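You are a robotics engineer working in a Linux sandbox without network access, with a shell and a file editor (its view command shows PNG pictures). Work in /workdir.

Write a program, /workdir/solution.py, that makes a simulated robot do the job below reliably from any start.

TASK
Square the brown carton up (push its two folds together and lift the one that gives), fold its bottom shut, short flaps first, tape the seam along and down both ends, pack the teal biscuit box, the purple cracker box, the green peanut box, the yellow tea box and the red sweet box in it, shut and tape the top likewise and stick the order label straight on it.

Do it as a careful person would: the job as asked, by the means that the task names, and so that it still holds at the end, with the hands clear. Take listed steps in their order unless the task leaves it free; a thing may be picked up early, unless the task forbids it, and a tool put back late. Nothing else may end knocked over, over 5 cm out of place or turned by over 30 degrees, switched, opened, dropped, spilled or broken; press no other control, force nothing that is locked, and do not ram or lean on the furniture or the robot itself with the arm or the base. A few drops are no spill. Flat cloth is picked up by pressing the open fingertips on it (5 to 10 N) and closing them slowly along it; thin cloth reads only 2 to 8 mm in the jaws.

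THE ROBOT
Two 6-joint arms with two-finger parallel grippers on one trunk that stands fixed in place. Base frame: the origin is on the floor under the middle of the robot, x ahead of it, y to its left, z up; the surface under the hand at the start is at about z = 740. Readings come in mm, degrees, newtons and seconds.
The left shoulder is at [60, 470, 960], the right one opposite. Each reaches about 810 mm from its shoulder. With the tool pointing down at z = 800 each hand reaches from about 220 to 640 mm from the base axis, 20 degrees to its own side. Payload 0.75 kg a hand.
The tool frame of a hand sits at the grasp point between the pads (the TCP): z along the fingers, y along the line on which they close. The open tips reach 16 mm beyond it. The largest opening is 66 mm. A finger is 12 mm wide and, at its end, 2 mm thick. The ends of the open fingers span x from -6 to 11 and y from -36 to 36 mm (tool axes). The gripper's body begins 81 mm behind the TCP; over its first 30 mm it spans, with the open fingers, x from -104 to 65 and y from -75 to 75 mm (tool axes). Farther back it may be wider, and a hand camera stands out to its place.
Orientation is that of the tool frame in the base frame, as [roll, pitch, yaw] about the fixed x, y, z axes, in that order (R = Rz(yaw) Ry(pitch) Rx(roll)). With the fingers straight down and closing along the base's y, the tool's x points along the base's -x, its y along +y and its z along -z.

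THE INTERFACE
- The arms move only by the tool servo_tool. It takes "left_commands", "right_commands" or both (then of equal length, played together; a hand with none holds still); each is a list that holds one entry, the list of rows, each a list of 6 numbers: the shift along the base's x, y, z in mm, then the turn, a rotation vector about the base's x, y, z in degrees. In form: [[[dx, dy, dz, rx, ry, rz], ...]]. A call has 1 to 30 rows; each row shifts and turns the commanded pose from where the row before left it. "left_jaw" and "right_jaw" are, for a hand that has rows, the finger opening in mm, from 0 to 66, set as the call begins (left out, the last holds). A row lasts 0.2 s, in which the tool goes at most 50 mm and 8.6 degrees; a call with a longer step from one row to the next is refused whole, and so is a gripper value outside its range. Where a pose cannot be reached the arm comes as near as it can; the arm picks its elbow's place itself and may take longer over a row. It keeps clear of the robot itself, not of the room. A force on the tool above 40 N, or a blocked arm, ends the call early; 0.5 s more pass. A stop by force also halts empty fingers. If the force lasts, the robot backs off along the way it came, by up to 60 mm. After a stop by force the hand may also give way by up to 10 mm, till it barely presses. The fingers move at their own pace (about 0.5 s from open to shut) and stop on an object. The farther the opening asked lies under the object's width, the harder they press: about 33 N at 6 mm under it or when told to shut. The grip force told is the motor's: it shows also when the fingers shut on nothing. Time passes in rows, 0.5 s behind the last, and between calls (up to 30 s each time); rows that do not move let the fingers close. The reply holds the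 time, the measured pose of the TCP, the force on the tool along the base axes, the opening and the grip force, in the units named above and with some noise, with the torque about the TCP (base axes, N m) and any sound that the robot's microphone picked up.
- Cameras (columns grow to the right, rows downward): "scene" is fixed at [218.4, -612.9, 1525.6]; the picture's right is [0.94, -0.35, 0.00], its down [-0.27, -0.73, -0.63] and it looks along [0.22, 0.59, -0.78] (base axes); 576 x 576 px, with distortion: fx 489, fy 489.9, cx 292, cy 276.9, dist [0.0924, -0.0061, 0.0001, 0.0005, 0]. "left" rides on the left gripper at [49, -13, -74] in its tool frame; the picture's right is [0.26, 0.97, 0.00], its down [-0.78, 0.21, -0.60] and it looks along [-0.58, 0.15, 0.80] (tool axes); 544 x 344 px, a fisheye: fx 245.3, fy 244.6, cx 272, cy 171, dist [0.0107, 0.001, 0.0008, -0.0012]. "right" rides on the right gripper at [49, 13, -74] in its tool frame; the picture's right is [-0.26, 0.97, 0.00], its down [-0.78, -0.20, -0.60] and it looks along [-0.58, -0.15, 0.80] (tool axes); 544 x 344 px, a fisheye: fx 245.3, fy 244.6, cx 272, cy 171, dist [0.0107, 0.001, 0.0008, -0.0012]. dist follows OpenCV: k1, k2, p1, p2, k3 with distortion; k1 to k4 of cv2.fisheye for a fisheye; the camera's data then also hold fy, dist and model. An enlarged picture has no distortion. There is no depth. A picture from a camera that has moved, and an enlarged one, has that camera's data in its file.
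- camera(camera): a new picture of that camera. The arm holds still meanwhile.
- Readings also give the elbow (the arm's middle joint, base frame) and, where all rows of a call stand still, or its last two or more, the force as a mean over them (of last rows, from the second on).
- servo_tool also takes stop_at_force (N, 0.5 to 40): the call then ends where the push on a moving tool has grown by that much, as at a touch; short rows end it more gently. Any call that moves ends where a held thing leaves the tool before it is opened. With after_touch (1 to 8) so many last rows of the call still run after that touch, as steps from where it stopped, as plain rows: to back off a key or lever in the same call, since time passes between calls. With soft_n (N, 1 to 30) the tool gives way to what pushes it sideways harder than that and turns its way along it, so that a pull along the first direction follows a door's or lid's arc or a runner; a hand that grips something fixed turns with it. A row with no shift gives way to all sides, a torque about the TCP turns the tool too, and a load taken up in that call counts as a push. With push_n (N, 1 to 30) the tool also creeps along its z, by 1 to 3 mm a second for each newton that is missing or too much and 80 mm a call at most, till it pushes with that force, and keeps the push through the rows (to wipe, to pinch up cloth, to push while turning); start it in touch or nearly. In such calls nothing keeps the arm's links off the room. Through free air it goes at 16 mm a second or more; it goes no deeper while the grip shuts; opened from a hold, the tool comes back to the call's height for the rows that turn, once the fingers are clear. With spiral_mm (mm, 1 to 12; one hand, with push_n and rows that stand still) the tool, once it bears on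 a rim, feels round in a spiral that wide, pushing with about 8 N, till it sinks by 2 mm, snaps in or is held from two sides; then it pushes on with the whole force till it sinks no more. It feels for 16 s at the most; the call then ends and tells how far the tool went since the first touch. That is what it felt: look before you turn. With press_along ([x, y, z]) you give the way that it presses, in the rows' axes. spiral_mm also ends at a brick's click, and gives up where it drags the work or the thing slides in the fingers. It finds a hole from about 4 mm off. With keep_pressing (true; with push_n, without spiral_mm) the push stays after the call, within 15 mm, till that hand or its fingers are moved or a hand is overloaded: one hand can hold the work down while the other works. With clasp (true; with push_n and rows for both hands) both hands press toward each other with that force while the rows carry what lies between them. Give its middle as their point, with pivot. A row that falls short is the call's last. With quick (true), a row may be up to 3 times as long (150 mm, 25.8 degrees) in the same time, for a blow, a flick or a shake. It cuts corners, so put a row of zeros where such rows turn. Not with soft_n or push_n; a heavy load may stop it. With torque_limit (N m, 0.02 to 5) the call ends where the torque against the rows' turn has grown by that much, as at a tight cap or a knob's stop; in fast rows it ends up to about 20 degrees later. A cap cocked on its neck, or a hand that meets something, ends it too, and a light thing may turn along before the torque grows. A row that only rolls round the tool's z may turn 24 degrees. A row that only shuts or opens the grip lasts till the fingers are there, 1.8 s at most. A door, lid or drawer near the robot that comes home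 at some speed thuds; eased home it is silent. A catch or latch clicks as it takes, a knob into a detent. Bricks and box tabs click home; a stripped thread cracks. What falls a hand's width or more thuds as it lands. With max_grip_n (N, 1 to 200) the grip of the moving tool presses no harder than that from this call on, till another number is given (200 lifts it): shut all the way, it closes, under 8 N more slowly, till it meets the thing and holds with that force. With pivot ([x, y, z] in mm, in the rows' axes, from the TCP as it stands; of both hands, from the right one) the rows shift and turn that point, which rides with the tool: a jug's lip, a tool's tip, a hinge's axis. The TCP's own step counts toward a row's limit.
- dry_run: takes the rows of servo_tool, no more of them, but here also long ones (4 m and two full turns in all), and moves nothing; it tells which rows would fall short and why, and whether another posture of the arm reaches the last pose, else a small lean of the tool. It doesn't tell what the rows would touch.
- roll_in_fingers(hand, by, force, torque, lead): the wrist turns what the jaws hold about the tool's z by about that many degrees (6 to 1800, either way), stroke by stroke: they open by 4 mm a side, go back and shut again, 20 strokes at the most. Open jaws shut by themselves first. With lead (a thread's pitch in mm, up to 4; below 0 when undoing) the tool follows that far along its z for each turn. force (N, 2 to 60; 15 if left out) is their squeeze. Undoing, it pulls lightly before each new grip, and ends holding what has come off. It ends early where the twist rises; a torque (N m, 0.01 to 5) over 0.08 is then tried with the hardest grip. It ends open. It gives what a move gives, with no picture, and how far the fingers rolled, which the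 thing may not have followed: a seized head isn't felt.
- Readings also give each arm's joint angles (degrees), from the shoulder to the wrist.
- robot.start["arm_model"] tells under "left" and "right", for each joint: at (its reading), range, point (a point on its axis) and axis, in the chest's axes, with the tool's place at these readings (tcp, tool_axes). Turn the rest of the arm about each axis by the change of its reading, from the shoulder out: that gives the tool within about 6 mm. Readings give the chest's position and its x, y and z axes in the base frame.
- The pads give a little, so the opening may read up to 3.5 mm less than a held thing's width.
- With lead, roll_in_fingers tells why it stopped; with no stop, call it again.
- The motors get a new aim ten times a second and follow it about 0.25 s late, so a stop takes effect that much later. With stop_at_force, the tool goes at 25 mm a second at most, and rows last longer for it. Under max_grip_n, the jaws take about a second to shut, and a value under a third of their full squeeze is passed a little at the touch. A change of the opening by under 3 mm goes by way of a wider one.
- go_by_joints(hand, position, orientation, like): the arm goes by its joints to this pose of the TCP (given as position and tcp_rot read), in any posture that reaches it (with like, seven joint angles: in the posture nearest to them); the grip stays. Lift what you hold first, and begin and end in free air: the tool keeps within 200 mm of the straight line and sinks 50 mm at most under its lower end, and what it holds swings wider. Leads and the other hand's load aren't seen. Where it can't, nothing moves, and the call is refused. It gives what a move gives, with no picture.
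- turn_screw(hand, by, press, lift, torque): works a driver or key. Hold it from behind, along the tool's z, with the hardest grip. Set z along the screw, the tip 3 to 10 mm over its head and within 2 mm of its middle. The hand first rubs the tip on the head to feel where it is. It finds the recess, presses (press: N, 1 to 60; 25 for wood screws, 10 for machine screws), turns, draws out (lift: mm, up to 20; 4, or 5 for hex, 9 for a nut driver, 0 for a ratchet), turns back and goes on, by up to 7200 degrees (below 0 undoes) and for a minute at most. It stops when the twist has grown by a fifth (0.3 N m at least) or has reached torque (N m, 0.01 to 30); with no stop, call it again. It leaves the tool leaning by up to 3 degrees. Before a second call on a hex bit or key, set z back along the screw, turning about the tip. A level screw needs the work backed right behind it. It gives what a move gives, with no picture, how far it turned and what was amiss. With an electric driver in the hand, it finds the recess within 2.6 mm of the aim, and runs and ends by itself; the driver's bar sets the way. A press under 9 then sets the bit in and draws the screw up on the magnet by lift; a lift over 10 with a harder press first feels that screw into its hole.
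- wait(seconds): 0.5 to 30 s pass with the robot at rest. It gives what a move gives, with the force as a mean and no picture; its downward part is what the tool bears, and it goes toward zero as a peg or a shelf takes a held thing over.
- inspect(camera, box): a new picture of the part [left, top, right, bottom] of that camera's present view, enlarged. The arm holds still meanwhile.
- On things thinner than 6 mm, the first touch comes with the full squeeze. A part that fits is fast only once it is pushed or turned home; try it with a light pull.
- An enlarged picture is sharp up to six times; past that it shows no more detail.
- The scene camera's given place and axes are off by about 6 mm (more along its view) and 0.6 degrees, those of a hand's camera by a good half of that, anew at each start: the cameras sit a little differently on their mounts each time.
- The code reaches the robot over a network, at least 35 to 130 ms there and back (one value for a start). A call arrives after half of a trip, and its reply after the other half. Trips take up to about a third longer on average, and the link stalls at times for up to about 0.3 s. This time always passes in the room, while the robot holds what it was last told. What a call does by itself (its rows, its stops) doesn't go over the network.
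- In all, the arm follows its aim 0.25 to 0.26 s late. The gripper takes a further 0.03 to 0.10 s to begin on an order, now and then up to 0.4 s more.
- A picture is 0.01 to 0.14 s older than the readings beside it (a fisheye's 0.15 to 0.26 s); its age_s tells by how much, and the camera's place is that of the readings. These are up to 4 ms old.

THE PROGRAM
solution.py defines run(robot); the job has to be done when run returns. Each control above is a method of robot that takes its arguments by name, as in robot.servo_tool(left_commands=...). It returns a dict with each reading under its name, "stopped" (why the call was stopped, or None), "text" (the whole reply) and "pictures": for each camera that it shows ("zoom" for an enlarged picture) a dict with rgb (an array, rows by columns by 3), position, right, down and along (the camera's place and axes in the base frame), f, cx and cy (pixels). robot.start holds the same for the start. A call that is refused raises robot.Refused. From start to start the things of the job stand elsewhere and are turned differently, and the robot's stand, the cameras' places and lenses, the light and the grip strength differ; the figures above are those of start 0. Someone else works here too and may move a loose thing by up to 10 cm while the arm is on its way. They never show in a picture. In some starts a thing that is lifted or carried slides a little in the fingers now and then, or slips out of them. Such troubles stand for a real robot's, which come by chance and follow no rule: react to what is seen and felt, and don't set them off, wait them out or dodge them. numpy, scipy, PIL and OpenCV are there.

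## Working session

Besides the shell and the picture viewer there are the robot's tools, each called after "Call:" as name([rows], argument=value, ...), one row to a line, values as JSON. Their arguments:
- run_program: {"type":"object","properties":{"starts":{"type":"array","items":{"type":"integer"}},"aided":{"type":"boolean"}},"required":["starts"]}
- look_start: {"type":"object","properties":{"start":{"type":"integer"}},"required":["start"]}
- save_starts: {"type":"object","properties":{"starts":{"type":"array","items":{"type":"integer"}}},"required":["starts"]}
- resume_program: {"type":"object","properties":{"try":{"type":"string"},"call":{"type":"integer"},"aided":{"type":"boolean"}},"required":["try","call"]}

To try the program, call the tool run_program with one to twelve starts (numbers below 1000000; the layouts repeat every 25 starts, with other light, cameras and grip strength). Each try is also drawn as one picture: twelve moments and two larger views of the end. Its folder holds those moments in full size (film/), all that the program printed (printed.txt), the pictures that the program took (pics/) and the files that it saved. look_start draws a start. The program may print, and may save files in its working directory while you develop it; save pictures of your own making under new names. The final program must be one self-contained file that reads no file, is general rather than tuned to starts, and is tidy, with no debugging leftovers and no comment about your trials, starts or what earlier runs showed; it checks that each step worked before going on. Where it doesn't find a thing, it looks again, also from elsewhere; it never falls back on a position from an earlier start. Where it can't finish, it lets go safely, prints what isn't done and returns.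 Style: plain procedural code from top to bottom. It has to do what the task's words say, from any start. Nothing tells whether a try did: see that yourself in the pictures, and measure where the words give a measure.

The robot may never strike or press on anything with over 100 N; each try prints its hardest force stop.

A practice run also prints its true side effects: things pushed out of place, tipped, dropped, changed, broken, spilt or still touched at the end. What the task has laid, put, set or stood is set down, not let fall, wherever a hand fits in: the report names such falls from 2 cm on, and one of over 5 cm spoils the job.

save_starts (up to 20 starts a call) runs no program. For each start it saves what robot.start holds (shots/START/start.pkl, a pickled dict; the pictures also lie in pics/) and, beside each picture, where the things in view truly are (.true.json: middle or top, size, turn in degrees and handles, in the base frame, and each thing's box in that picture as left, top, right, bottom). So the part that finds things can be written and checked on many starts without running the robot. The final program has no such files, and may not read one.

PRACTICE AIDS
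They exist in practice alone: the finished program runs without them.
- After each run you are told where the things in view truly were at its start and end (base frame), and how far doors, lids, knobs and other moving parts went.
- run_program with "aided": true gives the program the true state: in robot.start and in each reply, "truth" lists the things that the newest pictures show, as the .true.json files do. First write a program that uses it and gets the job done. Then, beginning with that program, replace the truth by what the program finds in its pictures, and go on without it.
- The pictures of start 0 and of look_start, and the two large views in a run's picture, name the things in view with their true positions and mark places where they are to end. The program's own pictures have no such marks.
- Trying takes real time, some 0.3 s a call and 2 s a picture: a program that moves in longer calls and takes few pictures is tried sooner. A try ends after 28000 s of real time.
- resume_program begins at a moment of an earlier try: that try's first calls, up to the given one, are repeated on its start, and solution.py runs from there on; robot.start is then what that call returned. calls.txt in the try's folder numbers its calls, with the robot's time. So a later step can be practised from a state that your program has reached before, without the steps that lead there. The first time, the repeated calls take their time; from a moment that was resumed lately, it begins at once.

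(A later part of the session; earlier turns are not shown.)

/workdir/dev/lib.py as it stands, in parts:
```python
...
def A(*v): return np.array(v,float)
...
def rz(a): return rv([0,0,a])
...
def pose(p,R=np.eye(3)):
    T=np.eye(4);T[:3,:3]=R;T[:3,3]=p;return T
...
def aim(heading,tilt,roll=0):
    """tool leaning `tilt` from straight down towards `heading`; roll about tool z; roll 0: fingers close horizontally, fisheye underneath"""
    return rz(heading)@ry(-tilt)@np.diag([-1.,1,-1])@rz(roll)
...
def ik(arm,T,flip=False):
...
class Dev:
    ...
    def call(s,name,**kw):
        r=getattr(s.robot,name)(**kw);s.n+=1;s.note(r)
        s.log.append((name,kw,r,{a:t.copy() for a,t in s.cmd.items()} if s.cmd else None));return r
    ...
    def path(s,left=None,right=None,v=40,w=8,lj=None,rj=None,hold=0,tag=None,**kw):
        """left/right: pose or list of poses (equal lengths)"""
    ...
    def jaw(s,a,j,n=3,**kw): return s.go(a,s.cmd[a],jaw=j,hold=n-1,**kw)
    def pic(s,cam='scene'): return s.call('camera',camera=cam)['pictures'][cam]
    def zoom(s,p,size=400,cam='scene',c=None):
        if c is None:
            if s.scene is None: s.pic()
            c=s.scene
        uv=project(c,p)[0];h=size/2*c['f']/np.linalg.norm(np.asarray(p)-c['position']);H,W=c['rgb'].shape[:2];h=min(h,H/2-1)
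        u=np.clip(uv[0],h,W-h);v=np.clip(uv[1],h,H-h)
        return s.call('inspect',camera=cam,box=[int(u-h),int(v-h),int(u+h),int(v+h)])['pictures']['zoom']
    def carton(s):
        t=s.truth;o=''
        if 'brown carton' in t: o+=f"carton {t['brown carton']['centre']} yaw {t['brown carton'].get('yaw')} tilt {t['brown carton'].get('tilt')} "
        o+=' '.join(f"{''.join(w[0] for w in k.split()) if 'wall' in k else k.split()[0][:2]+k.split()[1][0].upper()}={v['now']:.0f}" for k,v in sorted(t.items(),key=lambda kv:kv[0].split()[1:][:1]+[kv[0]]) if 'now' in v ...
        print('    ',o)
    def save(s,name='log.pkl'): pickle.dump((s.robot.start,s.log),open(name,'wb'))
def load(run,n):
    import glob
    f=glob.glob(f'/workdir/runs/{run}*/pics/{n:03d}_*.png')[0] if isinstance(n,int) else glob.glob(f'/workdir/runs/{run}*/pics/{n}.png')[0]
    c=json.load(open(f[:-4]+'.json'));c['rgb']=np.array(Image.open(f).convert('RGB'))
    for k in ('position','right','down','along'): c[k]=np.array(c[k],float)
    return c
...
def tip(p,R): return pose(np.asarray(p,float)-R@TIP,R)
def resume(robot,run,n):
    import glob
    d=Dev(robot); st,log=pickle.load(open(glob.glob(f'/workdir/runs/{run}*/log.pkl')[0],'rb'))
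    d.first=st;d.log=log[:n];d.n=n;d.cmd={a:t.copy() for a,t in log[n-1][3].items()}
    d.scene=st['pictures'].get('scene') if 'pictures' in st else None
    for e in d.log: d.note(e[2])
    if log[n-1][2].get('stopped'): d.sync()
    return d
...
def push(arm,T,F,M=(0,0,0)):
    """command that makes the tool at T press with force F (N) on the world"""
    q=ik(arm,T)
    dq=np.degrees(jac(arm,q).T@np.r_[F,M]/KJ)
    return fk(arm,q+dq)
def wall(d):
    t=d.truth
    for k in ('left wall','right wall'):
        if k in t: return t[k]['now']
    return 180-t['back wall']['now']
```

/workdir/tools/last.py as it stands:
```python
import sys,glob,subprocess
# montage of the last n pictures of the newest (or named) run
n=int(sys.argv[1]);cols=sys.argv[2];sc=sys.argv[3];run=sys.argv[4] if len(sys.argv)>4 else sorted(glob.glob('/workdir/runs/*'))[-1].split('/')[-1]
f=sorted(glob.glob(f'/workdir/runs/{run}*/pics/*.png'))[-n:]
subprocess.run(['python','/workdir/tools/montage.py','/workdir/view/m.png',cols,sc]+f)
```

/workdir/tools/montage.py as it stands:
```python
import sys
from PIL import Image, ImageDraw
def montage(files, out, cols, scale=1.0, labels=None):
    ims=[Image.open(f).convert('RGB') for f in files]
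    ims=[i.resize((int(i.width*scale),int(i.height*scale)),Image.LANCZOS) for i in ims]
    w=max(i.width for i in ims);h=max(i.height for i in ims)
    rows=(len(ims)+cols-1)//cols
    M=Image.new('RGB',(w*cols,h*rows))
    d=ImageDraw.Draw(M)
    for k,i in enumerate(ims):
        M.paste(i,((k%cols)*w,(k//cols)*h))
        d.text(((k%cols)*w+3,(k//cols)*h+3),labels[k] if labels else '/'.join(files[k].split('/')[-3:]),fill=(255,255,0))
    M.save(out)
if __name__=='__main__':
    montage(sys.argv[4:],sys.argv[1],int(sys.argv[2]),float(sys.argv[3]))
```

Call:
resume_program(try="010_start2", call=20, aided=true)

```text
start 2: the program crashed; ended at 40 s after 11 calls; force stops 1, the hardest at 40 N; side effects: order box right is still touched; picture: runs/021_start2/film.png
truly, at the start (base frame, mm): brown carton middle [434.0, 50.0, 742.0], turned -90.0 degrees; teal biscuit box middle [359.0, 225.0, 758.0], turned 2.0 degrees; brown carton inside top [384.0, 50.0, 818.0], turned -90.0 degrees; purple cracker box middle [319.0, 326.0, 760.0], turned 175.0 degrees; green peanut box middle [509.0, 253.0, 757.0], turned -135.0 degrees; yellow tea box middle [667.0, 123.0, 761.0], turned 96.0 degrees; red sweet box middle [606.0, 313.0, 753.0], turned -93.0 degrees; order label middle [649.0, -145.0, 815.0], turned -90.0 degrees; brown carton back bottom flap middle [340.0, -100.0, 751.0], turned to 0.0 degrees (shut 90.0, open 0.0); brown carton front bottom flap middle [340.0, 50.0, 742.0], turned to 0.0 degrees (shut 90.0, open 0.0); brown carton back wall middle [434.0, -100.0, 751.0], turned to 178.0 degrees (shut 90.0, open 0.0); brown carton left bottom flap middle [344.0, 85.0, 748.0], turned to 0.0 degrees (shut 90.0, open 0.0); brown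 carton left wall middle [434.0, 85.0, 748.0], turned to 2.0 degrees (shut 90.0, open 0.0); brown carton back top flap middle [528.0, -100.0, 751.0], turned to 0.0 degrees (shut 90.0, open 0.0); brown carton front top flap middle [528.0, 50.0, 742.0], turned to 0.0 degrees (shut 90.0, open 0.0); brown carton left top flap middle [524.0, 85.0, 748.0], turned to 0.0 degrees (shut 90.0, open 0.0)
truly, at the end (base frame, mm): brown carton middle [442.0, -43.0, 742.0], turned -95.0 degrees; teal biscuit box middle [356.0, 227.0, 758.0], turned 3.0 degrees; brown carton inside top [393.0, -39.0, 818.0], turned -95.0 degrees; purple cracker box middle [319.0, 326.0, 760.0], turned 175.0 degrees; green peanut box middle [509.0, 253.0, 757.0], turned -135.0 degrees; yellow tea box middle [667.0, 123.0, 761.0], turned 96.0 degrees; red sweet box middle [606.0, 313.0, 753.0], turned -93.0 degrees; order label middle [649.0, -145.0, 815.0], turned -90.0 degrees; brown carton right wall middle [436.0, -127.0, 814.0], turned to 110.8 degrees (shut 90.0, open 0.0); brown carton right bottom flap middle [346.0, -120.0, 814.0], turned to -0.0 degrees (shut 90.0, open 0.0); brown carton right top flap middle [525.0, -134.0, 814.0], turned to -0.0 degrees (shut 90.0, open 0.0); brown carton back wall middle [447.0, 11.0, 886.0], turned to 69.2 degrees (shut 90.0, open 0.0); brown carton back bottom flap middle [353.0, 18.0, 886.0], turned to 0.0 degrees (shut 90.0, open 0.0); brown carton back top flap middle [540.0, 3.0, 886.0], turned to 0.0 degrees (shut 90.0, open 0.0); brown carton front bottom flap middle [349.0, -35.0, 742.0], turned to 0.2 degrees (shut 90.0, open 0.0); brown carton left wall middle [453.0, 96.0, 813.0], turned to 110.8 degrees (shut 90.0, open 0.0)
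truly, parts that move: brown carton back bottom flap turns from 90 (shut) to 0 (open) degrees: 0 at the start, 0 to 0 on the way, 0 at the end; brown carton front bottom flap turns from 90 (shut) to 0 (open) degrees: 0 at the start, 0 to 0.2 on the way, 0.2 at the end; brown carton back wall turns from 90 (shut) to 0 (open) degrees: 178 at the start, 69.2 to 178 on the way, 69.2 at the end; brown carton left bottom flap turns from 90 (shut) to 0 (open) degrees: 0 at the start, 0 to 0 on the way, 0 at the end; brown carton left wall turns from 90 (shut) to 0 (open) degrees: 2 at the start, 2 to 110.8 on the way, 110.8 at the end; brown carton back top flap turns from 90 (shut) to 0 (open) degrees: 0 at the start, 0 to 0 on the way, 0 at the end; brown carton front top flap turns from 90 (shut) to 0 (open) degrees: 0 at the start, 0 to 0.2 on the way, 0.2 at the end; brown carton left top flap turns from 90 (shut) to 0 (open) degrees: 0 at the start, 0 to 0 on the way, 0 at the end
7
[25] stopped t=30.6 |L p[430.5  92.9 753.2] e[ 8.  21.4  1.5] er[1.  0.7 1.4] F[ 1.5 -0.7  1.3] w0.0 |R p[ 429.4 -212.9  886.2] e[  4.2 -13.   -1.1] er[ 0.8  1.6 -1.7] F[6.3 3.7 1.9] w0.0 STOP stopped in row 4 (left hand): the force on the tool passed its limit at 40 N (the readings are from after the stop); the commanded pose is now the measured one >>stops so far: 1, the hardest at 40 N >>stopped in row 4 (left hand): the force on the tool passed its limit at 40 N (the readings are from after the stop); the commanded pose is now the measured one
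     carton [439.0, -21.0, 746.0] yaw -92.0 tilt 0 baB=0 leB=0 riB=-0 baT=0 leT=0 bw=121 lw=59 rw=59
[26] 82 t=32.8 |L p[441.   63.2 752.6] e[17.  19.3  2. ] er[ 0.3 -0.3  2.4] F[-4.   9.   5.5] w0.0 |R p[ 428.2 -205.3  898.7] e[ 1.1 -3.   3. ] er[ 0.5 -0.1 -0. ] F[ -9.9 -10.9   0.9] w0.0 >>stops so far: 1, the hardest at 40 N
     carton [445.0, -52.0, 745.0] yaw -94.0 tilt 1 baB=0 leB=0 riB=-0 baT=0 leT=0 bw=105 lw=75 rw=75
[27] press t=34.1 |R p[ 430.  -194.4  901.3] e[ 6.3 -6.9 16.9] er[ 0.4 -1.4 -0.4] F[ -7.9 -11.3  17.8] w0.0 >>stops so far: 1, the hardest at 40 N
     carton [444.0, -53.0, 744.0] yaw -94.0 tilt 1 baB=0 leB=0 riB=-0 baT=0 leT=0 bw=100 lw=80 rw=80
     carton [443.0, -52.0, 742.0] yaw -94.0 tilt 0 baB=0 frB=0 riB=-0 baT=0 frT=0 bw=102 rw=78
     carton [443.0, -52.0, 742.0] yaw -94.0 tilt 0 baB=0 frB=0 riB=-0 baT=0 frT=0 bw=90 rw=90
[31] 115 t=39.7 |R p[ 427.7 -122.6  876.4] e[0.  2.1 5.9] er[ 1.1 -0.8  0.7] F[ 0.2 -0.2  4.9] w0.0 >>stops so far: 1, the hardest at 40 N
     carton [442.0, -43.0, 742.0] yaw -95.0 tilt 0 baB=0 frB=0 riB=-0 baT=0 frT=0 bw=69 lw=111 rw=111
Traceback (most recent call last):
  File "solution.py", line 16, in run
    d.path(right=push('right',at(C(th,yB),R),A(0,1,-12)),v=12,hold=1,tag=th if th in(115,172) else None);d.carton()
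                 ~~~~^^^^^^^^^^^^^^^^^^^^^^^^^^^^^^^^^^^
  File "/workdir/dev/lib.py", line 212, in push
    dq=np.degrees(jac(arm,q).T@np.r_[F,M]/KJ)
                  ~~~^^^^^^^
  File "/workdir/dev/lib.py", line 200, in jac
    T=fk(arm,q);J=np.zeros((6,6))
  File "/workdir/dev/lib.py", line 33, in fk
    R=rz(s*q[0]); R2=R@ry(q[1]); e=SH[arm]+R2@A(60,0,300)
           ~^^^
TypeError: 'NoneType' object is not subscriptable
```

```bash
cd /workdir
cat >> dev/lib.py <<'E'
import atexit
_init=Dev.__init__
def _init2(s,*a,**k):
    _init(s,*a,**k);atexit.register(s.save)
Dev.__init__=_init2
E
cat > solution.py <<'E'
import sys;sys.path.insert(0,'/workdir/dev')
from lib import *
def run(robot):
    d=resume(robot,'021',28)
    def C(th,yB,r=150): t=np.radians(th);return A(430,yB-r*np.cos(t),745+r*np.sin(t))
    def at(c,R,back=12): return pose(c-R@A(-8,0,16-back),R)
    d.path(left=[tip(A(400,130,800),aim(-60,40)),tip(A(350,330,950),aim(-60,20))]);d.carton()
    for th,yB,tr in ((100,-175,-25),(115,-180,-20),(130,-195,-5),(145,-205,5),(160,-210,10),(172,-210,15)):
        d.path(right=push('right',at(C(th,yB),aim(70,tr)),A(0,1,-12)),v=12,hold=1,tag=th if th in(130,172) else None);d.carton()
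        if wall(d)<th-25: d.zoom(A(434,-25,800),500);d.save();return
    d.zoom(A(434,-25,800),500);d.save()
    for th,tr in ((155,10),(135,5),(115,0),(95,0)):
        d.path(right=at(C(th,yB),aim(70,tr),5),v=15);d.carton()
    d.path(right=at(C(90,yB)+A(0,-60,60),aim(70,0)));d.carton()
    d.call('wait',seconds=5);d.zoom(A(434,-25,800),500);d.carton()
    d.save()
E
```

```text
(no output)
```

Call:
resume_program(try="021_start2", call=28, aided=true)

```text
start 2: the program ran to its end; ended at 42 s after 6 calls; force stops 1, the hardest at 40 N; side effects: order box back is still touched; picture: runs/022_start2/film.png
truly, at the start (base frame, mm): brown carton middle [434.0, 50.0, 742.0], turned -90.0 degrees; teal biscuit box middle [359.0, 225.0, 758.0], turned 2.0 degrees; brown carton inside top [384.0, 50.0, 818.0], turned -90.0 degrees; purple cracker box middle [319.0, 326.0, 760.0], turned 175.0 degrees; green peanut box middle [509.0, 253.0, 757.0], turned -135.0 degrees; yellow tea box middle [667.0, 123.0, 761.0], turned 96.0 degrees; red sweet box middle [606.0, 313.0, 753.0], turned -93.0 degrees; order label middle [649.0, -145.0, 815.0], turned -90.0 degrees; brown carton back bottom flap middle [340.0, -100.0, 751.0], turned to 0.0 degrees (shut 90.0, open 0.0); brown carton front bottom flap middle [340.0, 50.0, 742.0], turned to 0.0 degrees (shut 90.0, open 0.0); brown carton back wall middle [434.0, -100.0, 751.0], turned to 178.0 degrees (shut 90.0, open 0.0); brown carton left bottom flap middle [344.0, 85.0, 748.0], turned to 0.0 degrees (shut 90.0, open 0.0); brown carton left wall middle [434.0, 85.0, 748.0], turned to 2.0 degrees (shut 90.0, open 0.0); brown carton back top flap middle [528.0, -100.0, 751.0], turned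 to 0.0 degrees (shut 90.0, open 0.0); brown carton front top flap middle [528.0, 50.0, 742.0], turned to 0.0 degrees (shut 90.0, open 0.0); brown carton left top flap middle [524.0, 85.0, 748.0], turned to 0.0 degrees (shut 90.0, open 0.0)
truly, at the end (base frame, mm): brown carton middle [436.0, 38.0, 742.0], turned -98.0 degrees; teal biscuit box middle [356.0, 227.0, 758.0], turned 3.0 degrees; brown carton inside top [387.0, 45.0, 818.0], turned -98.0 degrees; purple cracker box middle [319.0, 326.0, 760.0], turned 175.0 degrees; green peanut box middle [509.0, 253.0, 757.0], turned -135.0 degrees; yellow tea box middle [667.0, 123.0, 761.0], turned 96.0 degrees; red sweet box middle [606.0, 313.0, 753.0], turned -93.0 degrees; order label middle [649.0, -145.0, 815.0], turned -90.0 degrees; brown carton right wall middle [422.0, -65.0, 818.0], turned to 95.9 degrees (shut 90.0, open 0.0); brown carton right bottom flap middle [333.0, -53.0, 818.0], turned to -0.0 degrees (shut 90.0, open 0.0); brown carton right top flap middle [511.0, -77.0, 818.0], turned to -0.0 degrees (shut 90.0, open 0.0); brown carton back wall middle [438.0, 53.0, 895.0], turned to 84.1 degrees (shut 90.0, open 0.0); brown carton front bottom flap middle [343.0, 51.0, 742.0], turned to 0.4 degrees (shut 90.0, open 0.0); brown carton back bottom flap middle [345.0, 66.0, 895.0], turned to 0.0 degrees (shut 90.0, open 0.0); brown carton back top flap middle [531.0, 41.0, 895.0], turned to 0.0 degrees (shut 90.0, open 0.0); brown carton left bottom flap middle [363.0, 169.0, 818.0], turned to 0.0 degrees (shut 90.0, open 0.0)
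truly, parts that move: brown carton back bottom flap turns from 90 (shut) to 0 (open) degrees: 0 at the start, 0 to 0 on the way, 0 at the end; brown carton front bottom flap turns from 90 (shut) to 0 (open) degrees: 0 at the start, 0 to 0.4 on the way, 0.4 at the end; brown carton back wall turns from 90 (shut) to 0 (open) degrees: 178 at the start, 57.7 to 178 on the way, 84.1 at the end; brown carton left bottom flap turns from 90 (shut) to 0 (open) degrees: 0 at the start, 0 to 0 on the way, 0 at the end; brown carton left wall turns from 90 (shut) to 0 (open) degrees: 2 at the start, 2 to 122.3 on the way, 122.3 at the end; brown carton back top flap turns from 90 (shut) to 0 (open) degrees: 0 at the start, 0 to 0 on the way, 0 at the end; brown carton front top flap turns from 90 (shut) to 0 (open) degrees: 0 at the start, 0 to 0.3 on the way, 0.3 at the end; brown carton left top flap turns from 90 (shut) to 0 (open) degrees: 0 at the start, 0 to 0 on the way, 0 at the end
     carton [441.0, -50.0, 742.0] yaw -93.0 tilt 0 baB=0 frB=0 riB=-0 baT=0 frT=0 bw=102 rw=78
     carton [441.0, -50.0, 742.0] yaw -93.0 tilt 0 baB=0 frB=0 riB=-0 baT=0 frT=0 bw=88 rw=92
     carton [428.0, -64.0, 742.0] yaw -92.0 tilt 0 baB=0 frB=0 riB=-0 baT=0 frT=0 bw=61 lw=119 rw=119
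[32] 130 t=40.9 |R p[ 416.5 -109.3  836.7] e[-4.  -1.9 -9.9] er[-0.8  0.1  0.4] F[10.9 11.7 -1.9] w0.0 >>stops so far: 1, the hardest at 40 N
     carton [429.0, -42.0, 742.0] yaw -93.0 tilt 0 baB=0 frB=0 riB=-0 baT=0 frT=0 bw=58 lw=122 rw=122
     carton [436.0, 38.0, 742.0] yaw -98.0 tilt 0 baB=0 frB=0 leB=0 riB=-0 baT=0 frT=0 bw=84 rw=96
```

```bash
cd /workdir; python tools/last.py 3 3 0.8
```

```text
(no output)
```

View /workdir/view/m.png

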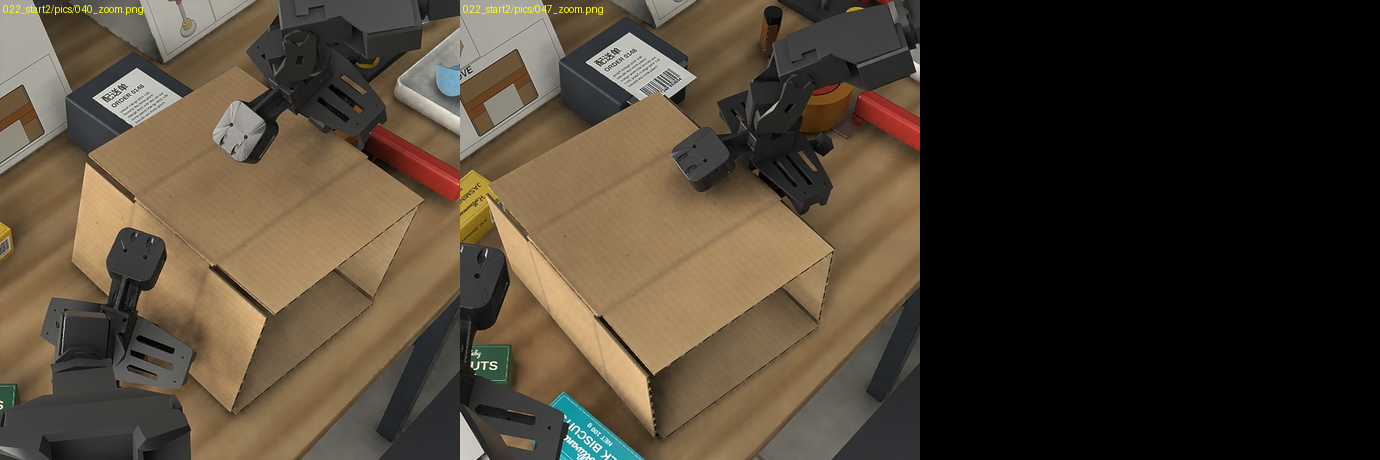

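```bash
cd /workdir; cat > solution.py <<'E'
import sys;sys.path.insert(0,'/workdir/dev')
from lib import *
def run(robot):
    d=resume(robot,'022',31)
    R=aim(-50,15)
    def P(th): return A(430,60+(th-119)*.7,747+150*np.sin(np.radians(th)))
    d.path(left=[tip(P(119)+A(0,40,70),R),tip(P(119)+A(0,0,20),R)])
    d.path(left=tip(P(119)+A(0,0,-12),R),v=8,tag='top');d.carton()
    d.path(right=tip(A(400,-330,950),aim(70,0)));d.carton()
    for th in (140,155,168):
        d.path(left=tip(P(th),R),v=12,tag=th);d.carton()
        if wall(d)<th-25: break
    d.zoom(A(434,-25,800),500);d.save()
    for th in (150,130,110,90):
        d.path(left=tip(P(th)+A(0,0,5),R),v=15);d.carton()
    d.path(left=tip(P(90)+A(0,60,100),R));d.carton()
    d.call('wait',seconds=5);d.zoom(A(434,-25,800),500);d.carton()
    d.save()
E
```

```text
(no output)
```

Call:
resume_program(try="022_start2", call=31, aided=true)

```text
start 2: the program ran to its end; ended at 60 s after 14 calls; force stops 0; side effects: none; picture: runs/023_start2/film.png
truly, at the start (base frame, mm): brown carton middle [434.0, 50.0, 742.0], turned -90.0 degrees; teal biscuit box middle [359.0, 225.0, 758.0], turned 2.0 degrees; brown carton inside top [384.0, 50.0, 818.0], turned -90.0 degrees; purple cracker box middle [319.0, 326.0, 760.0], turned 175.0 degrees; green peanut box middle [509.0, 253.0, 757.0], turned -135.0 degrees; yellow tea box middle [667.0, 123.0, 761.0], turned 96.0 degrees; red sweet box middle [606.0, 313.0, 753.0], turned -93.0 degrees; order label middle [649.0, -145.0, 815.0], turned -90.0 degrees; brown carton back bottom flap middle [340.0, -100.0, 751.0], turned to 0.0 degrees (shut 90.0, open 0.0); brown carton front bottom flap middle [340.0, 50.0, 742.0],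 turned to 0.0 degrees (shut 90.0, open 0.0); brown carton back wall middle [434.0, -100.0, 751.0], turned to 178.0 degrees (shut 90.0, open 0.0); brown carton left bottom flap middle [344.0, 85.0, 748.0], turned to 0.0 degrees (shut 90.0, open 0.0); brown carton left wall middle [434.0, 85.0, 748.0], turned to 2.0 degrees (shut 90.0, open 0.0); brown carton back top flap middle [528.0, -100.0, 751.0], turned to 0.0 degrees (shut 90.0, open 0.0); brown carton front top flap middle [528.0, 50.0, 742.0], turned to 0.0 degrees (shut 90.0, open 0.0); brown carton left top flap middle [524.0, 85.0, 748.0], turned to 0.0 degrees (shut 90.0, open 0.0)
truly, at the end (base frame, mm): brown carton middle [434.0, -44.0, 853.0], turned 94.0 degrees; brown carton inside top [378.0, 28.0, 844.0], turned 94.0 degrees; purple cracker box middle [319.0, 326.0, 760.0], turned 175.0 degrees; green peanut box middle [509.0, 253.0, 757.0], turned -135.0 degrees; yellow tea box middle [667.0, 123.0, 761.0], turned 96.0 degrees; red sweet box middle [606.0, 313.0, 753.0], turned -93.0 degrees; order label middle [649.0, -145.0, 815.0], turned -90.0 degrees; brown carton right wall middle [427.0, 46.0, 964.0], turned to 83.1 degrees (shut 90.0, open 0.0); brown carton right top flap middle [517.0, 52.0, 964.0], turned to -0.0 degrees (shut 90.0, open 0.0); brown carton right bottom flap middle [337.0, 39.0, 964.0], turned to -0.0 degrees (shut 90.0, open 0.0); brown carton back wall middle [422.0, 109.0, 852.0], turned to 96.9 degrees (shut 90.0, open 0.0); brown carton back top flap middle [516.0, 116.0, 852.0], turned to 0.0 degrees (shut 90.0, open 0.0); brown carton back bottom flap middle [328.0, 102.0, 852.0], turned to 0.0 degrees (shut 90.0, open 0.0); red tape gun middle [473.0, -316.0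, 769.0], turned 2.0 degrees; brown carton front top flap middle [527.0, -37.0, 853.0], turned to 0.3 degrees (shut 90.0, open 0.0); brown carton front bottom flap middle [340.0, -51.0, 853.0], turned to 0.4 degrees (shut 90.0, open 0.0)
truly, parts that move: brown carton back bottom flap turns from 90 (shut) to 0 (open) degrees: 0 at the start, 0 to 0 on the way, 0 at the end; brown carton front bottom flap turns from 90 (shut) to 0 (open) degrees: 0 at the start, 0 to 0.4 on the way, 0.4 at the end; brown carton back wall turns from 90 (shut) to 0 (open) degrees: 178 at the start, 45 to 178 on the way, 96.9 at the end; brown carton left bottom flap turns from 90 (shut) to 0 (open) degrees: 0 at the start, 0 to 0 on the way, 0 at the end; brown carton left wall turns from 90 (shut) to 0 (open) degrees: 2 at the start, 2 to 135 on the way, 105.2 at the end; brown carton back top flap turns from 90 (shut) to 0 (open) degrees: 0 at the start, 0 to 0 on the way, 0 at the end; brown carton front top flap turns from 90 (shut) to 0 (open) degrees: 0 at the start, 0 to 0.3 on the way, 0.3 at the end; brown carton left top flap turns from 90 (shut) to 0 (open) degrees: 0 at the start, 0 to 0 on the way, 0 at the end
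[33] top t=43.2 |L p[431.8  57.9 890.9] e[ 2.9 -3.4  8.6] er[ 0.3 -0.6 -0.3] F[-0.8  1.2  9. ] w0.0 >>stops so far: 1, the hardest at 40 N
     carton [429.0, -64.0, 742.0] yaw -92.0 tilt 0 baB=0 frB=0 leB=0 riB=-0 baT=0 leT=0 riT=-0 bw=61 lw=119 rw=119
     carton [429.0, -64.0, 742.0] yaw -93.0 tilt 0 baB=0 frB=0 leB=0 baT=0 frT=0 leT=0 bw=60 lw=120 rw=120
[35] 140 t=46.1 |L p[433.6  74.  864.8] e[ 4.7 -2.   5.3] er[ 0.6 -0.5  0. ] F[ 3.8 -3.8  8.8] w0.0 >>stops so far: 1, the hardest at 40 N
     carton [429.0, -81.0, 743.0] yaw -92.0 tilt 1 baB=0 frB=0 leB=0 baT=0 frT=0 leT=0 bw=45 lw=135 rw=135
[36] 155 t=47.3 |L p[431.6  85.5 832.7] e[ 2.7 -1.   6.2] er[ 0.6 -0.5 -0.1] F[0.8 0.  5. ] w0.0 >>stops so far: 1, the hardest at 40 N
     carton [433.0, -103.0, 795.0] yaw -90.0 tilt 29 baB=0 frB=0 leB=0 baT=0 frT=0 leT=0 bw=45 lw=135 rw=135
[37] 168 t=48.5 |L p[432.5  93.6 802.7] e[ 3.6 -2.   8.4] er[ 0.4 -0.7 -0.2] F[ 0.6 -1.4  5.6] w0.0 >>stops so far: 1, the hardest at 40 N
     carton [432.0, -100.0, 822.0] yaw -91.0 tilt 46 baB=0 frB=0 leB=0 baT=0 frT=0 leT=0 bw=46 lw=134 rw=134
     carton [434.0, -92.0, 845.0] yaw -89.0 tilt 68 baB=0 frB=0 leB=0 baT=0 frT=0 leT=0 bw=70 lw=110 rw=110
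     carton [438.0, -91.0, 847.0] yaw -85.0 tilt 72 baB=0 leB=0 riB=-0 baT=0 leT=0 riT=-0 bw=72 lw=108 rw=108
     carton [438.0, -97.0, 846.0] yaw -85.0 tilt 69 baB=0 leB=0 riB=-0 baT=0 leT=0 riT=-0 bw=74 lw=106 rw=106
     carton [438.0, -102.0, 843.0] yaw -85.0 tilt 66 baB=0 frB=0 riB=-0 baT=0 frT=0 riT=-0 bw=75 lw=105 rw=105
     carton [434.0, -53.0, 854.0] yaw 94.0 tilt 92 baB=0 frB=0 riB=-0 baT=0 frT=0 riT=-0 bw=92 rw=88
     carton [434.0, -44.0, 853.0] yaw 94.0 tilt 97 baB=0 frB=0 riB=-0 baT=0 frT=0 riT=-0 bw=97 rw=83
```

```bash
cd /workdir; python tools/last.py 2 2 0.8
```

```text
(no output)
```

View /workdir/view/m.png

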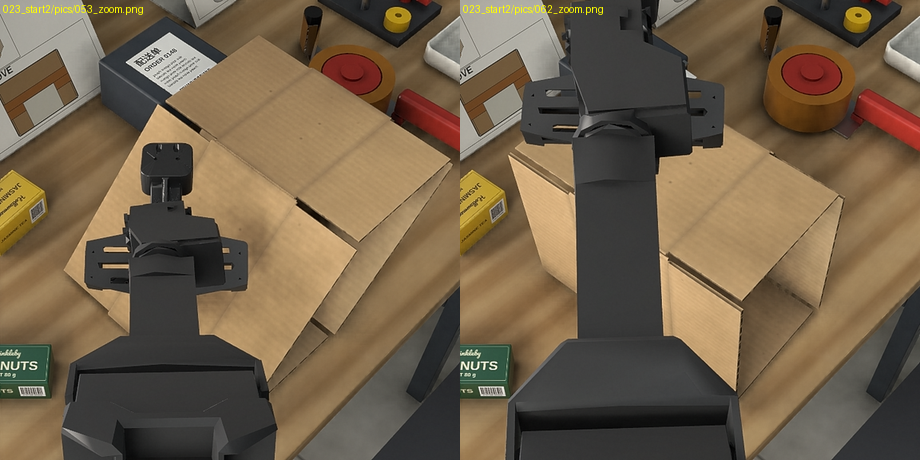

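```bash
cd /workdir
ls runs/003*/pics runs/004*/pics runs/005_start3/pics | grep png | tr '\n' ' '; cat runs/004_start2/solution.py | tail -30
```

```text
000_left.png 000_right.png 000_scene.png 002_scene.png 003_zoom.png 004_zoom.png 005_zoom.png 006_zoom.png 007_zoom.png 008_zoom.png 009_zoom.png 000_left.png 000_right.png 000_scene.png 005_right.png 006_zoom.png 009_right.png 010_zoom.png 012_right.png 013_zoom.png 015_right.png 016_zoom.png 017_scene.png 019_zoom.png 022_zoom.png 024_zoom.png 026_zoom.png 027_right.png 000_left.png 000_right.png 000_scene.png 002_scene.png 003_zoom.png 004_zoom.png 005_zoom.png import sys;sys.path.insert(0,'/workdir/dev')
from lib import *
def run(robot):
    t0=time.time()
    d=Dev(robot)
    for i in range(3): d.path(left=d.cmd['left'],right=d.cmd['right'],tag='zero')
    d.path(left=pose(A(300,560,1100),aim(0,0)),right=pose(A(330,-330,900),aim(20,10)),tag='a')
    print(time.time()-t0)
    d.pic('right')
    print(time.time()-t0)
    d.call('inspect',camera='right',box=[150,0,400,250])
    d.go('right',pose(A(450,-400,880),aim(60,20)),tag='b');d.pic('right');d.call('inspect',camera='right',box=[150,0,400,250])
    d.go('right',pose(A(560,-340,870),aim(0,0)),tag='c');d.pic('right');d.call('inspect',camera='right',box=[150,0,400,250])
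    d.go('right',pose(A(590,-340,900),aim(-20,25,0)),tag='c');d.pic('right');d.call('inspect',camera='right',box=[150,0,400,250])
    d.pic()
    print(time.time()-t0)
    # gripper seen from the scene camera
    c=d.scene; p=A(400,-120,1000); v=unit(p-c['position']); side=unit(np.cross(v,[0,0,1]))
    z=unit(np.cross(v,side)); 
    z=unit(A(0.6,0.75,-0.3)-v*np.dot(v,A(0.6,0.75,-0.3)))
    for roll in (0,90):
        R=frame(z,x=v)@rz(roll); print(margin('right',pose(p,R)),ik('right',pose(p,R)))
        for j in (66,0):
            d.go('right',pose(p,R),jaw=j,hold=3,tag='g');d.zoom(p-z*90,300)
    d.pic('right')
    print(time.time()-t0)
    d.save()
```

```bash
cd /workdir; python tools/montage.py view/m.png 3 0.9 runs/004_start2/pics/{009_right,010_zoom,013_zoom,016_zoom}.png runs/005_start3/pics/00{4,5}_zoom.png
```

```text
(no output)
```

View /workdir/view/m.png

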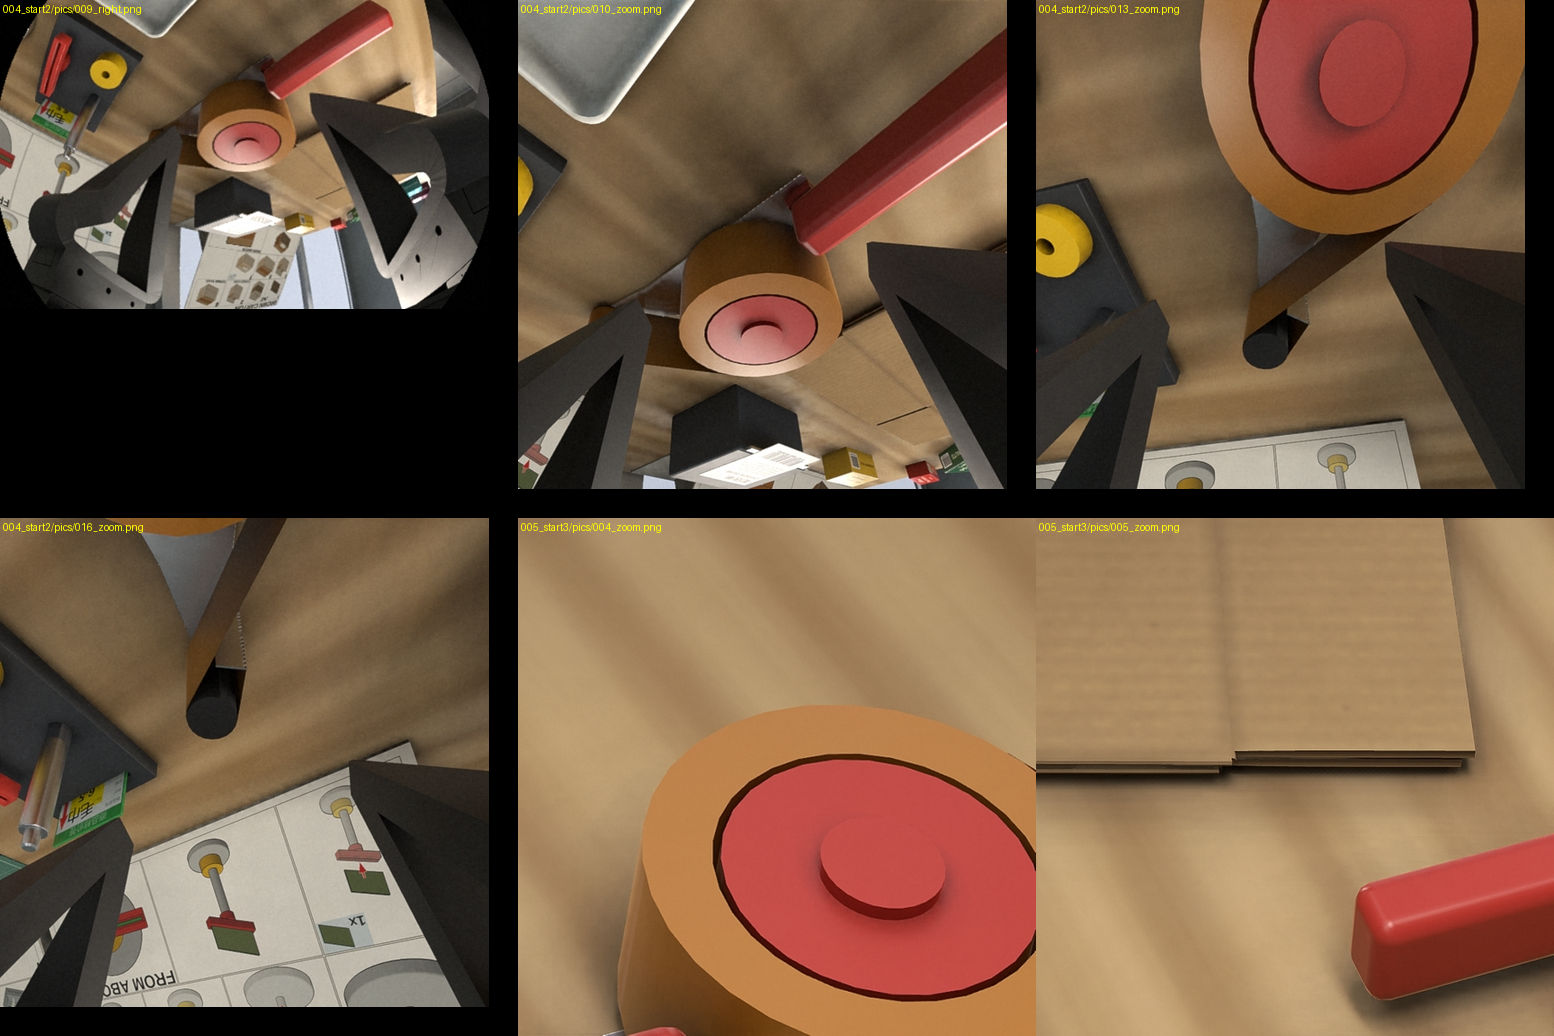

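```bash
cd /workdir; cat > tools/layouts.py <<'E'
import sys;sys.path.insert(0,'/workdir/dev')
from lib import *
import glob
def truth(n):
    T={}
    for f in glob.glob(f'/workdir/shots/{n}/pics/*.true.json'):
        for t in json.load(open(f))['things']: T[t['name']]=t
    return T
if __name__=='__main__':
  for n in range(25):
    T=truth(n);o=f'{n:2d} '
    c=T.get('brown carton')
    if c:
        a=np.radians(c['yaw']);m=A(*c['centre'][:2])+75*A(np.cos(a),np.sin(a));o+=f"C({m[0]:.0f},{m[1]:.0f},{c['yaw']+90:.0f}) "
    for k,s in (('teal biscuit box','T'),('purple cracker box','P'),('green peanut box','G'),('yellow tea box','Y'),('red sweet box','R'),('order label','L'),('red tape gun','gun')):
        t=T.get(k);o+=f"{s}({t['centre'][0]:.0f},{t['centre'][1]:.0f},{t['yaw']:.0f}) " if t else s+'? '
    st=pickle.load(open(f'/workdir/shots/{n}/start.pkl','rb'));o+=f"cam{st['pictures']['scene']['position'][1]:.0f}"
    print(o,[k for k in T if not any(w in k for w in('carton','box','label','gun'))])
E
python tools/layouts.py
```

```text
 0 T(352,155,19) P(529,162,99) G(664,102,141) Y(649,-109,5) R(580,-25,99) L(644,-261,-85) gun? cam-613 []
 1 C(413,-286,-5) T(369,-20,25) P(334,86,175) G(510,-49,5) Y(657,-172,141) R(533,33,83) L(638,-373,-99) gun? cam-825 []
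 2 C(434,-25,0) T(359,225,2) P(319,326,175) G(509,253,-135) Y(667,123,96) R(606,313,-93) L(649,-145,-90) gun? cam458 []
 3 T(356,-28,18) P(362,61,-8) G(672,-112,-117) Y(564,-43,-19) R(552,37,2) L(630,-308,-77) gun(551,-589,-5) cam-1153 []
 4 C(434,25,0) T(359,275,2) P(364,355,-2) G(639,344,-152) Y(481,369,-87) R(689,211,157) L(649,-95,-90) gun(473,-266,2) cam544 []
 5 C(383,-106,-10) T(389,160,6) P(345,254,7) G(648,76,-133) Y(648,248,-89) R(528,206,63) L(629,-179,-106) gun? cam-602 []
 6 T(393,70,-13) P(328,170,4) G(627,-53,126) Y(592,155,-180) R(543,64,-89) L(630,-317,-87) gun? cam-565 []
 7 C(418,-88,4) T(335,173,-3) P(362,275,-2) G(498,191,152) Y(671,126,123) R(597,271,-180) L(622,-222,-89) gun? cam-607 []
 8 T(464,193,-23) P(323,226,-56) G(581,68,-159) Y(635,245,123) R(586,-61,-78) L(637,-191,-85) gun? cam-652 []
 9 C(407,-25,7) T(353,225,-7) P(343,319,6) G(630,161,37) Y(490,261,147) R(606,283,104) L(639,-126,-88) gun? cam-579 []
10 C(426,-36,-6) T(469,217,171) P(397,302,12) G(693,186,-75) Y(591,227,100) R(668,325,143) L(633,-108,-98) gun? cam-570 []
11 C(370,-229,17) T(579,72,140) P(319,36,12) G(425,104,97) Y(612,-44,-84) R(576,-176,-95) L(585,-325,-91) gun(424,-522,14) cam732 []
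12 C(361,-142,-1) T(362,116,13) P(422,207,167) G(627,143,106) Y(529,117,-172) R(556,-36,-58) L(616,-258,-90) gun? cam362 []
13 C(420,-234,1) T(435,18,0) P(403,111,-15) G(631,95,-106) Y(668,-180,-98) R(536,52,-91) L(626,-325,-97) gun? cam780 []
14 T(354,167,-3) P(379,253,11) G(602,85,175) Y(520,167,166) R(653,234,-80) L(619,-205,-97) gun? cam-504 []
15 T(457,67,92) P(316,122,-16) G(604,-235,168) Y(613,-31,-46) R(563,96,-36) L(565,-354,-92) gun? cam-817 []
16 C(374,-82,2) T(328,166,-4) P(336,263,1) G(578,98,-130) Y(555,230,33) R(694,200,122) L(640,-134,-93) gun? cam967 []
17 C(442,-221,3) T(351,69,5) P(324,168,4) G(540,26,15) Y(672,147,80) R(564,116,43) L(627,-228,-97) gun? cam-801 []
18 C(403,-179,5) T(491,66,-167) P(349,131,-76) G(626,-112,-84) Y(490,165,-5) R(650,136,30) L(634,-298,-85) gun? cam-579 []
19 C(475,-162,-3) T(411,126,-3) P(399,203,3) G(538,171,-10) Y(681,170,80) R(621,71,-33) L(683,-130,-103) gun? cam-620 []
20 C(429,-68,17) T(365,171,0) P(330,254,16) G(532,234,44) Y(677,227,30) R(600,54,-101) L(633,-195,-83) gun? cam703 []
21 C(434,-25,0) T(359,225,2) P(364,305,-2) G(668,220,57) Y(504,305,2) R(667,115,4) L(649,-145,-90) gun? cam1001 []
22 C(382,-10,4) T(378,231,-5) P(378,304,4) G(512,245,8) Y(625,290,-154) R(668,145,130) L(618,-134,-91) gun? cam798 []
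23 C(434,-175,0) T(359,75,2) P(364,155,-2) G(628,-102,165) Y(481,104,106) R(574,81,153) L(649,-295,-90) gun? cam532 []
24 C(390,-89,20) T(341,154,7) P(356,260,-9) G(518,176,12) Y(475,263,-90) R(567,47,31) L(634,-106,-97) gun? cam-683 []
```

```bash
cd /workdir
cat >> dev/lib.py <<'E'
def thing(d,name):
    t=d.truth.get(name)
    return None if t is None else {k:v for k,v in t.items() if k not in('box','name','size','foot_top_z')}
E
cat > solution.py <<'E'
import sys;sys.path.insert(0,'/workdir/dev')
from lib import *
def run(robot):
    d=Dev(robot)
    G=pose(A(473,-316,769),rz(2))
    T=G@pose(A(-50,-17.7,-3),aim(0,0))
    up=lambda T,z:pose(T[:3,3]+A(0,0,z),T[:3,:3])
    d.path(left=tip(A(300,420,1000),aim(0,0)),right=up(T,80),rj=50,lj=0)
    d.path(right=T,v=15,hold=2,tag='down');d.pic()
    d.jaw('right',0,4,tag='grip');d.zoom(G[:3,3],380);print(thing(d,'red tape gun'),list(d.truth))
    d.path(right=up(T,100),v=10,hold=2,tag='lift');print(thing(d,'red tape gun'))
    d.zoom(G[:3,3]+A(0,0,80),380);d.save()
    W=pose(A(400,-200,1020),np.column_stack([A(0,0,-1),A(1,0,0),A(0,-1,0)]))@pose(A(0,0,0),aim(0,0))
    print(ik('right',W))
    d.path(right=[up(T,200),W],v=20,w=5,hold=2,tag='upright');print(thing(d,'red tape gun'))
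    d.zoom(A(400,-200,960),400);d.save()
E
```

```text
(no output)
```

Call:
run_program(starts=[2], aided=true)

```text
start 2: the program ran to its end; ended at 17 s after 10 calls; force stops 0; side effects: tape gun is still touched; picture: runs/024_start2/film.png
truly, at the start (base frame, mm): brown carton middle [434.0, 50.0, 742.0], turned -90.0 degrees; teal biscuit box middle [359.0, 225.0, 758.0], turned 2.0 degrees; brown carton inside top [384.0, 50.0, 818.0], turned -90.0 degrees; purple cracker box middle [319.0, 326.0, 760.0], turned 175.0 degrees; green peanut box middle [509.0, 253.0, 757.0], turned -135.0 degrees; yellow tea box middle [667.0, 123.0, 761.0], turned 96.0 degrees; red sweet box middle [606.0, 313.0, 753.0], turned -93.0 degrees; order label middle [649.0, -145.0, 815.0], turned -90.0 degrees; brown carton back bottom flap middle [340.0, -100.0, 751.0], turned to 0.0 degrees (shut 90.0, open 0.0); brown carton front bottom flap middle [340.0, 50.0, 742.0], turned to 0.0 degrees (shut 90.0, open 0.0); brown carton back wall middle [434.0, -100.0, 751.0], turned to 178.0 degrees (shut 90.0, open 0.0); brown carton left bottom flap middle [344.0, 85.0, 748.0], turned to 0.0 degrees (shut 90.0, open 0.0); brown carton left wall middle [434.0, 85.0, 748.0], turned to 2.0 degrees (shut 90.0, open 0.0); brown carton back top flap middle [528.0, -100.0, 751.0], turned to 0.0 degrees (shut 90.0, open 0.0); brown carton front top flap middle [528.0, 50.0, 742.0], turned to 0.0 degrees (shut 90.0, open 0.0); brown carton left top flap middle [524.0, 85.0, 748.0], turned to 0.0 degrees (shut 90.0, open 0.0)
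truly, at the end (base frame, mm): brown carton middle [434.0, 50.0, 742.0], turned -90.0 degrees; teal biscuit box middle [359.0, 225.0, 758.0], turned 2.0 degrees; brown carton inside top [384.0, 50.0, 818.0], turned -90.0 degrees; purple cracker box middle [319.0, 326.0, 760.0], turned 175.0 degrees; green peanut box middle [509.0, 253.0, 757.0], turned -135.0 degrees; yellow tea box middle [667.0, 123.0, 761.0], turned 96.0 degrees; red sweet box middle [606.0, 313.0, 753.0], turned -93.0 degrees; order label middle [649.0, -145.0, 815.0], turned -90.0 degrees; red tape gun middle [407.0, -156.0, 965.0], turned 93.0 degrees; brown carton right bottom flap middle [344.0, -135.0, 744.0], turned to -0.0 degrees (shut 90.0, open 0.0); brown carton back wall middle [434.0, -100.0, 751.0], turned to 178.0 degrees (shut 90.0, open 0.0); brown carton back bottom flap middle [340.0, -100.0, 751.0], turned to 0.0 degrees (shut 90.0, open 0.0); brown carton back top flap middle [528.0, -100.0, 751.0], turned to 0.0 degrees (shut 90.0, open 0.0); brown carton front bottom flap middle [340.0, 50.0, 742.0], turned to 0.0 degrees (shut 90.0, open 0.0); label feeder middle [675.0, -145.0, 777.0], turned -90.0 degrees; brown carton left wall middle [434.0, 85.0, 748.0], turned to 2.0 degrees (shut 90.0, open 0.0)
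truly, parts that move: brown carton back bottom flap turns from 90 (shut) to 0 (open) degrees: 0 at the start, 0 to 0 on the way, 0 at the end; brown carton front bottom flap turns from 90 (shut) to 0 (open) degrees: 0 at the start, 0 to 0 on the way, 0 at the end; brown carton back wall turns from 90 (shut) to 0 (open) degrees: 178 at the start, 178 to 178 on the way, 178 at the end; brown carton left bottom flap turns from 90 (shut) to 0 (open) degrees: 0 at the start, 0 to 0 on the way, 0 at the end; brown carton left wall turns from 90 (shut) to 0 (open) degrees: 2 at the start, 2 to 2 on the way, 2 at the end; brown carton back top flap turns from 90 (shut) to 0 (open) degrees: 0 at the start, 0 to 0 on the way, 0 at the end; brown carton front top flap turns from 90 (shut) to 0 (open) degrees: 0 at the start, 0 to 0 on the way, 0 at the end; brown carton left top flap turns from 90 (shut) to 0 (open) degrees: 0 at the start, 0 to 0 on the way, 0 at the end
[2] down t=4.7 |R p[ 423.8 -337.2  773.4] e[ 0.2 -1.8  7.4] er[ 0.5 -0.3 -0.3] F[2.  0.9 4. ] w49.9
[4] grip t=6.5 |R p[ 423.6 -336.9  773.2] e[-0.  -1.5  7.2] er[ 0.8 -0.2 -0.5] F[0.9 0.2 5.3] w22.1
{'centre': [472.0, -316.0, 769.0], 'yaw': 2.0, 'tilt': 0, 'handles': [[380.0, -337.0, 769.0]]} ['brown carton', 'teal biscuit box', 'inside', 'purple cracker box', 'green peanut box', 'yellow tea box', 'red sweet box', 'order label', 'red tape gun', 'yellow collar', 'white tray', 'blue towel', 'silver stem', 'black parts block', 'red ticket holder', 'back wall']
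[6] lift t=9.6 |R p[ 415.4 -338.8  857.5] e[-8.2 -3.4 -8.5] er[ 0.1  2.3 -0. ] F[  1.7   0.8 -10.7] w21.6
{'centre': [461.0, -318.0, 829.0], 'yaw': 4.0, 'tilt': 26, 'handles': [[379.0, -341.0, 870.0]]}
[ 11.7  15.2 120.2  98.4  81.8  44. ]
[9] upright t=17.2 |R p[ 400.5 -202.2 1013.2] e[ 0.5 -2.2 -6.8] er[-2.   2.5 -0.7] F[ 9.3  1.1 -9.1] w21.6
{'centre': [407.0, -156.0, 965.0], 'yaw': 93.0, 'tilt': 130, 'handles': [[393.0, -216.0, 1038.0]]}
```

```bash
cd /workdir; python tools/last.py 3 3 0.8
```

```text
(no output)
```

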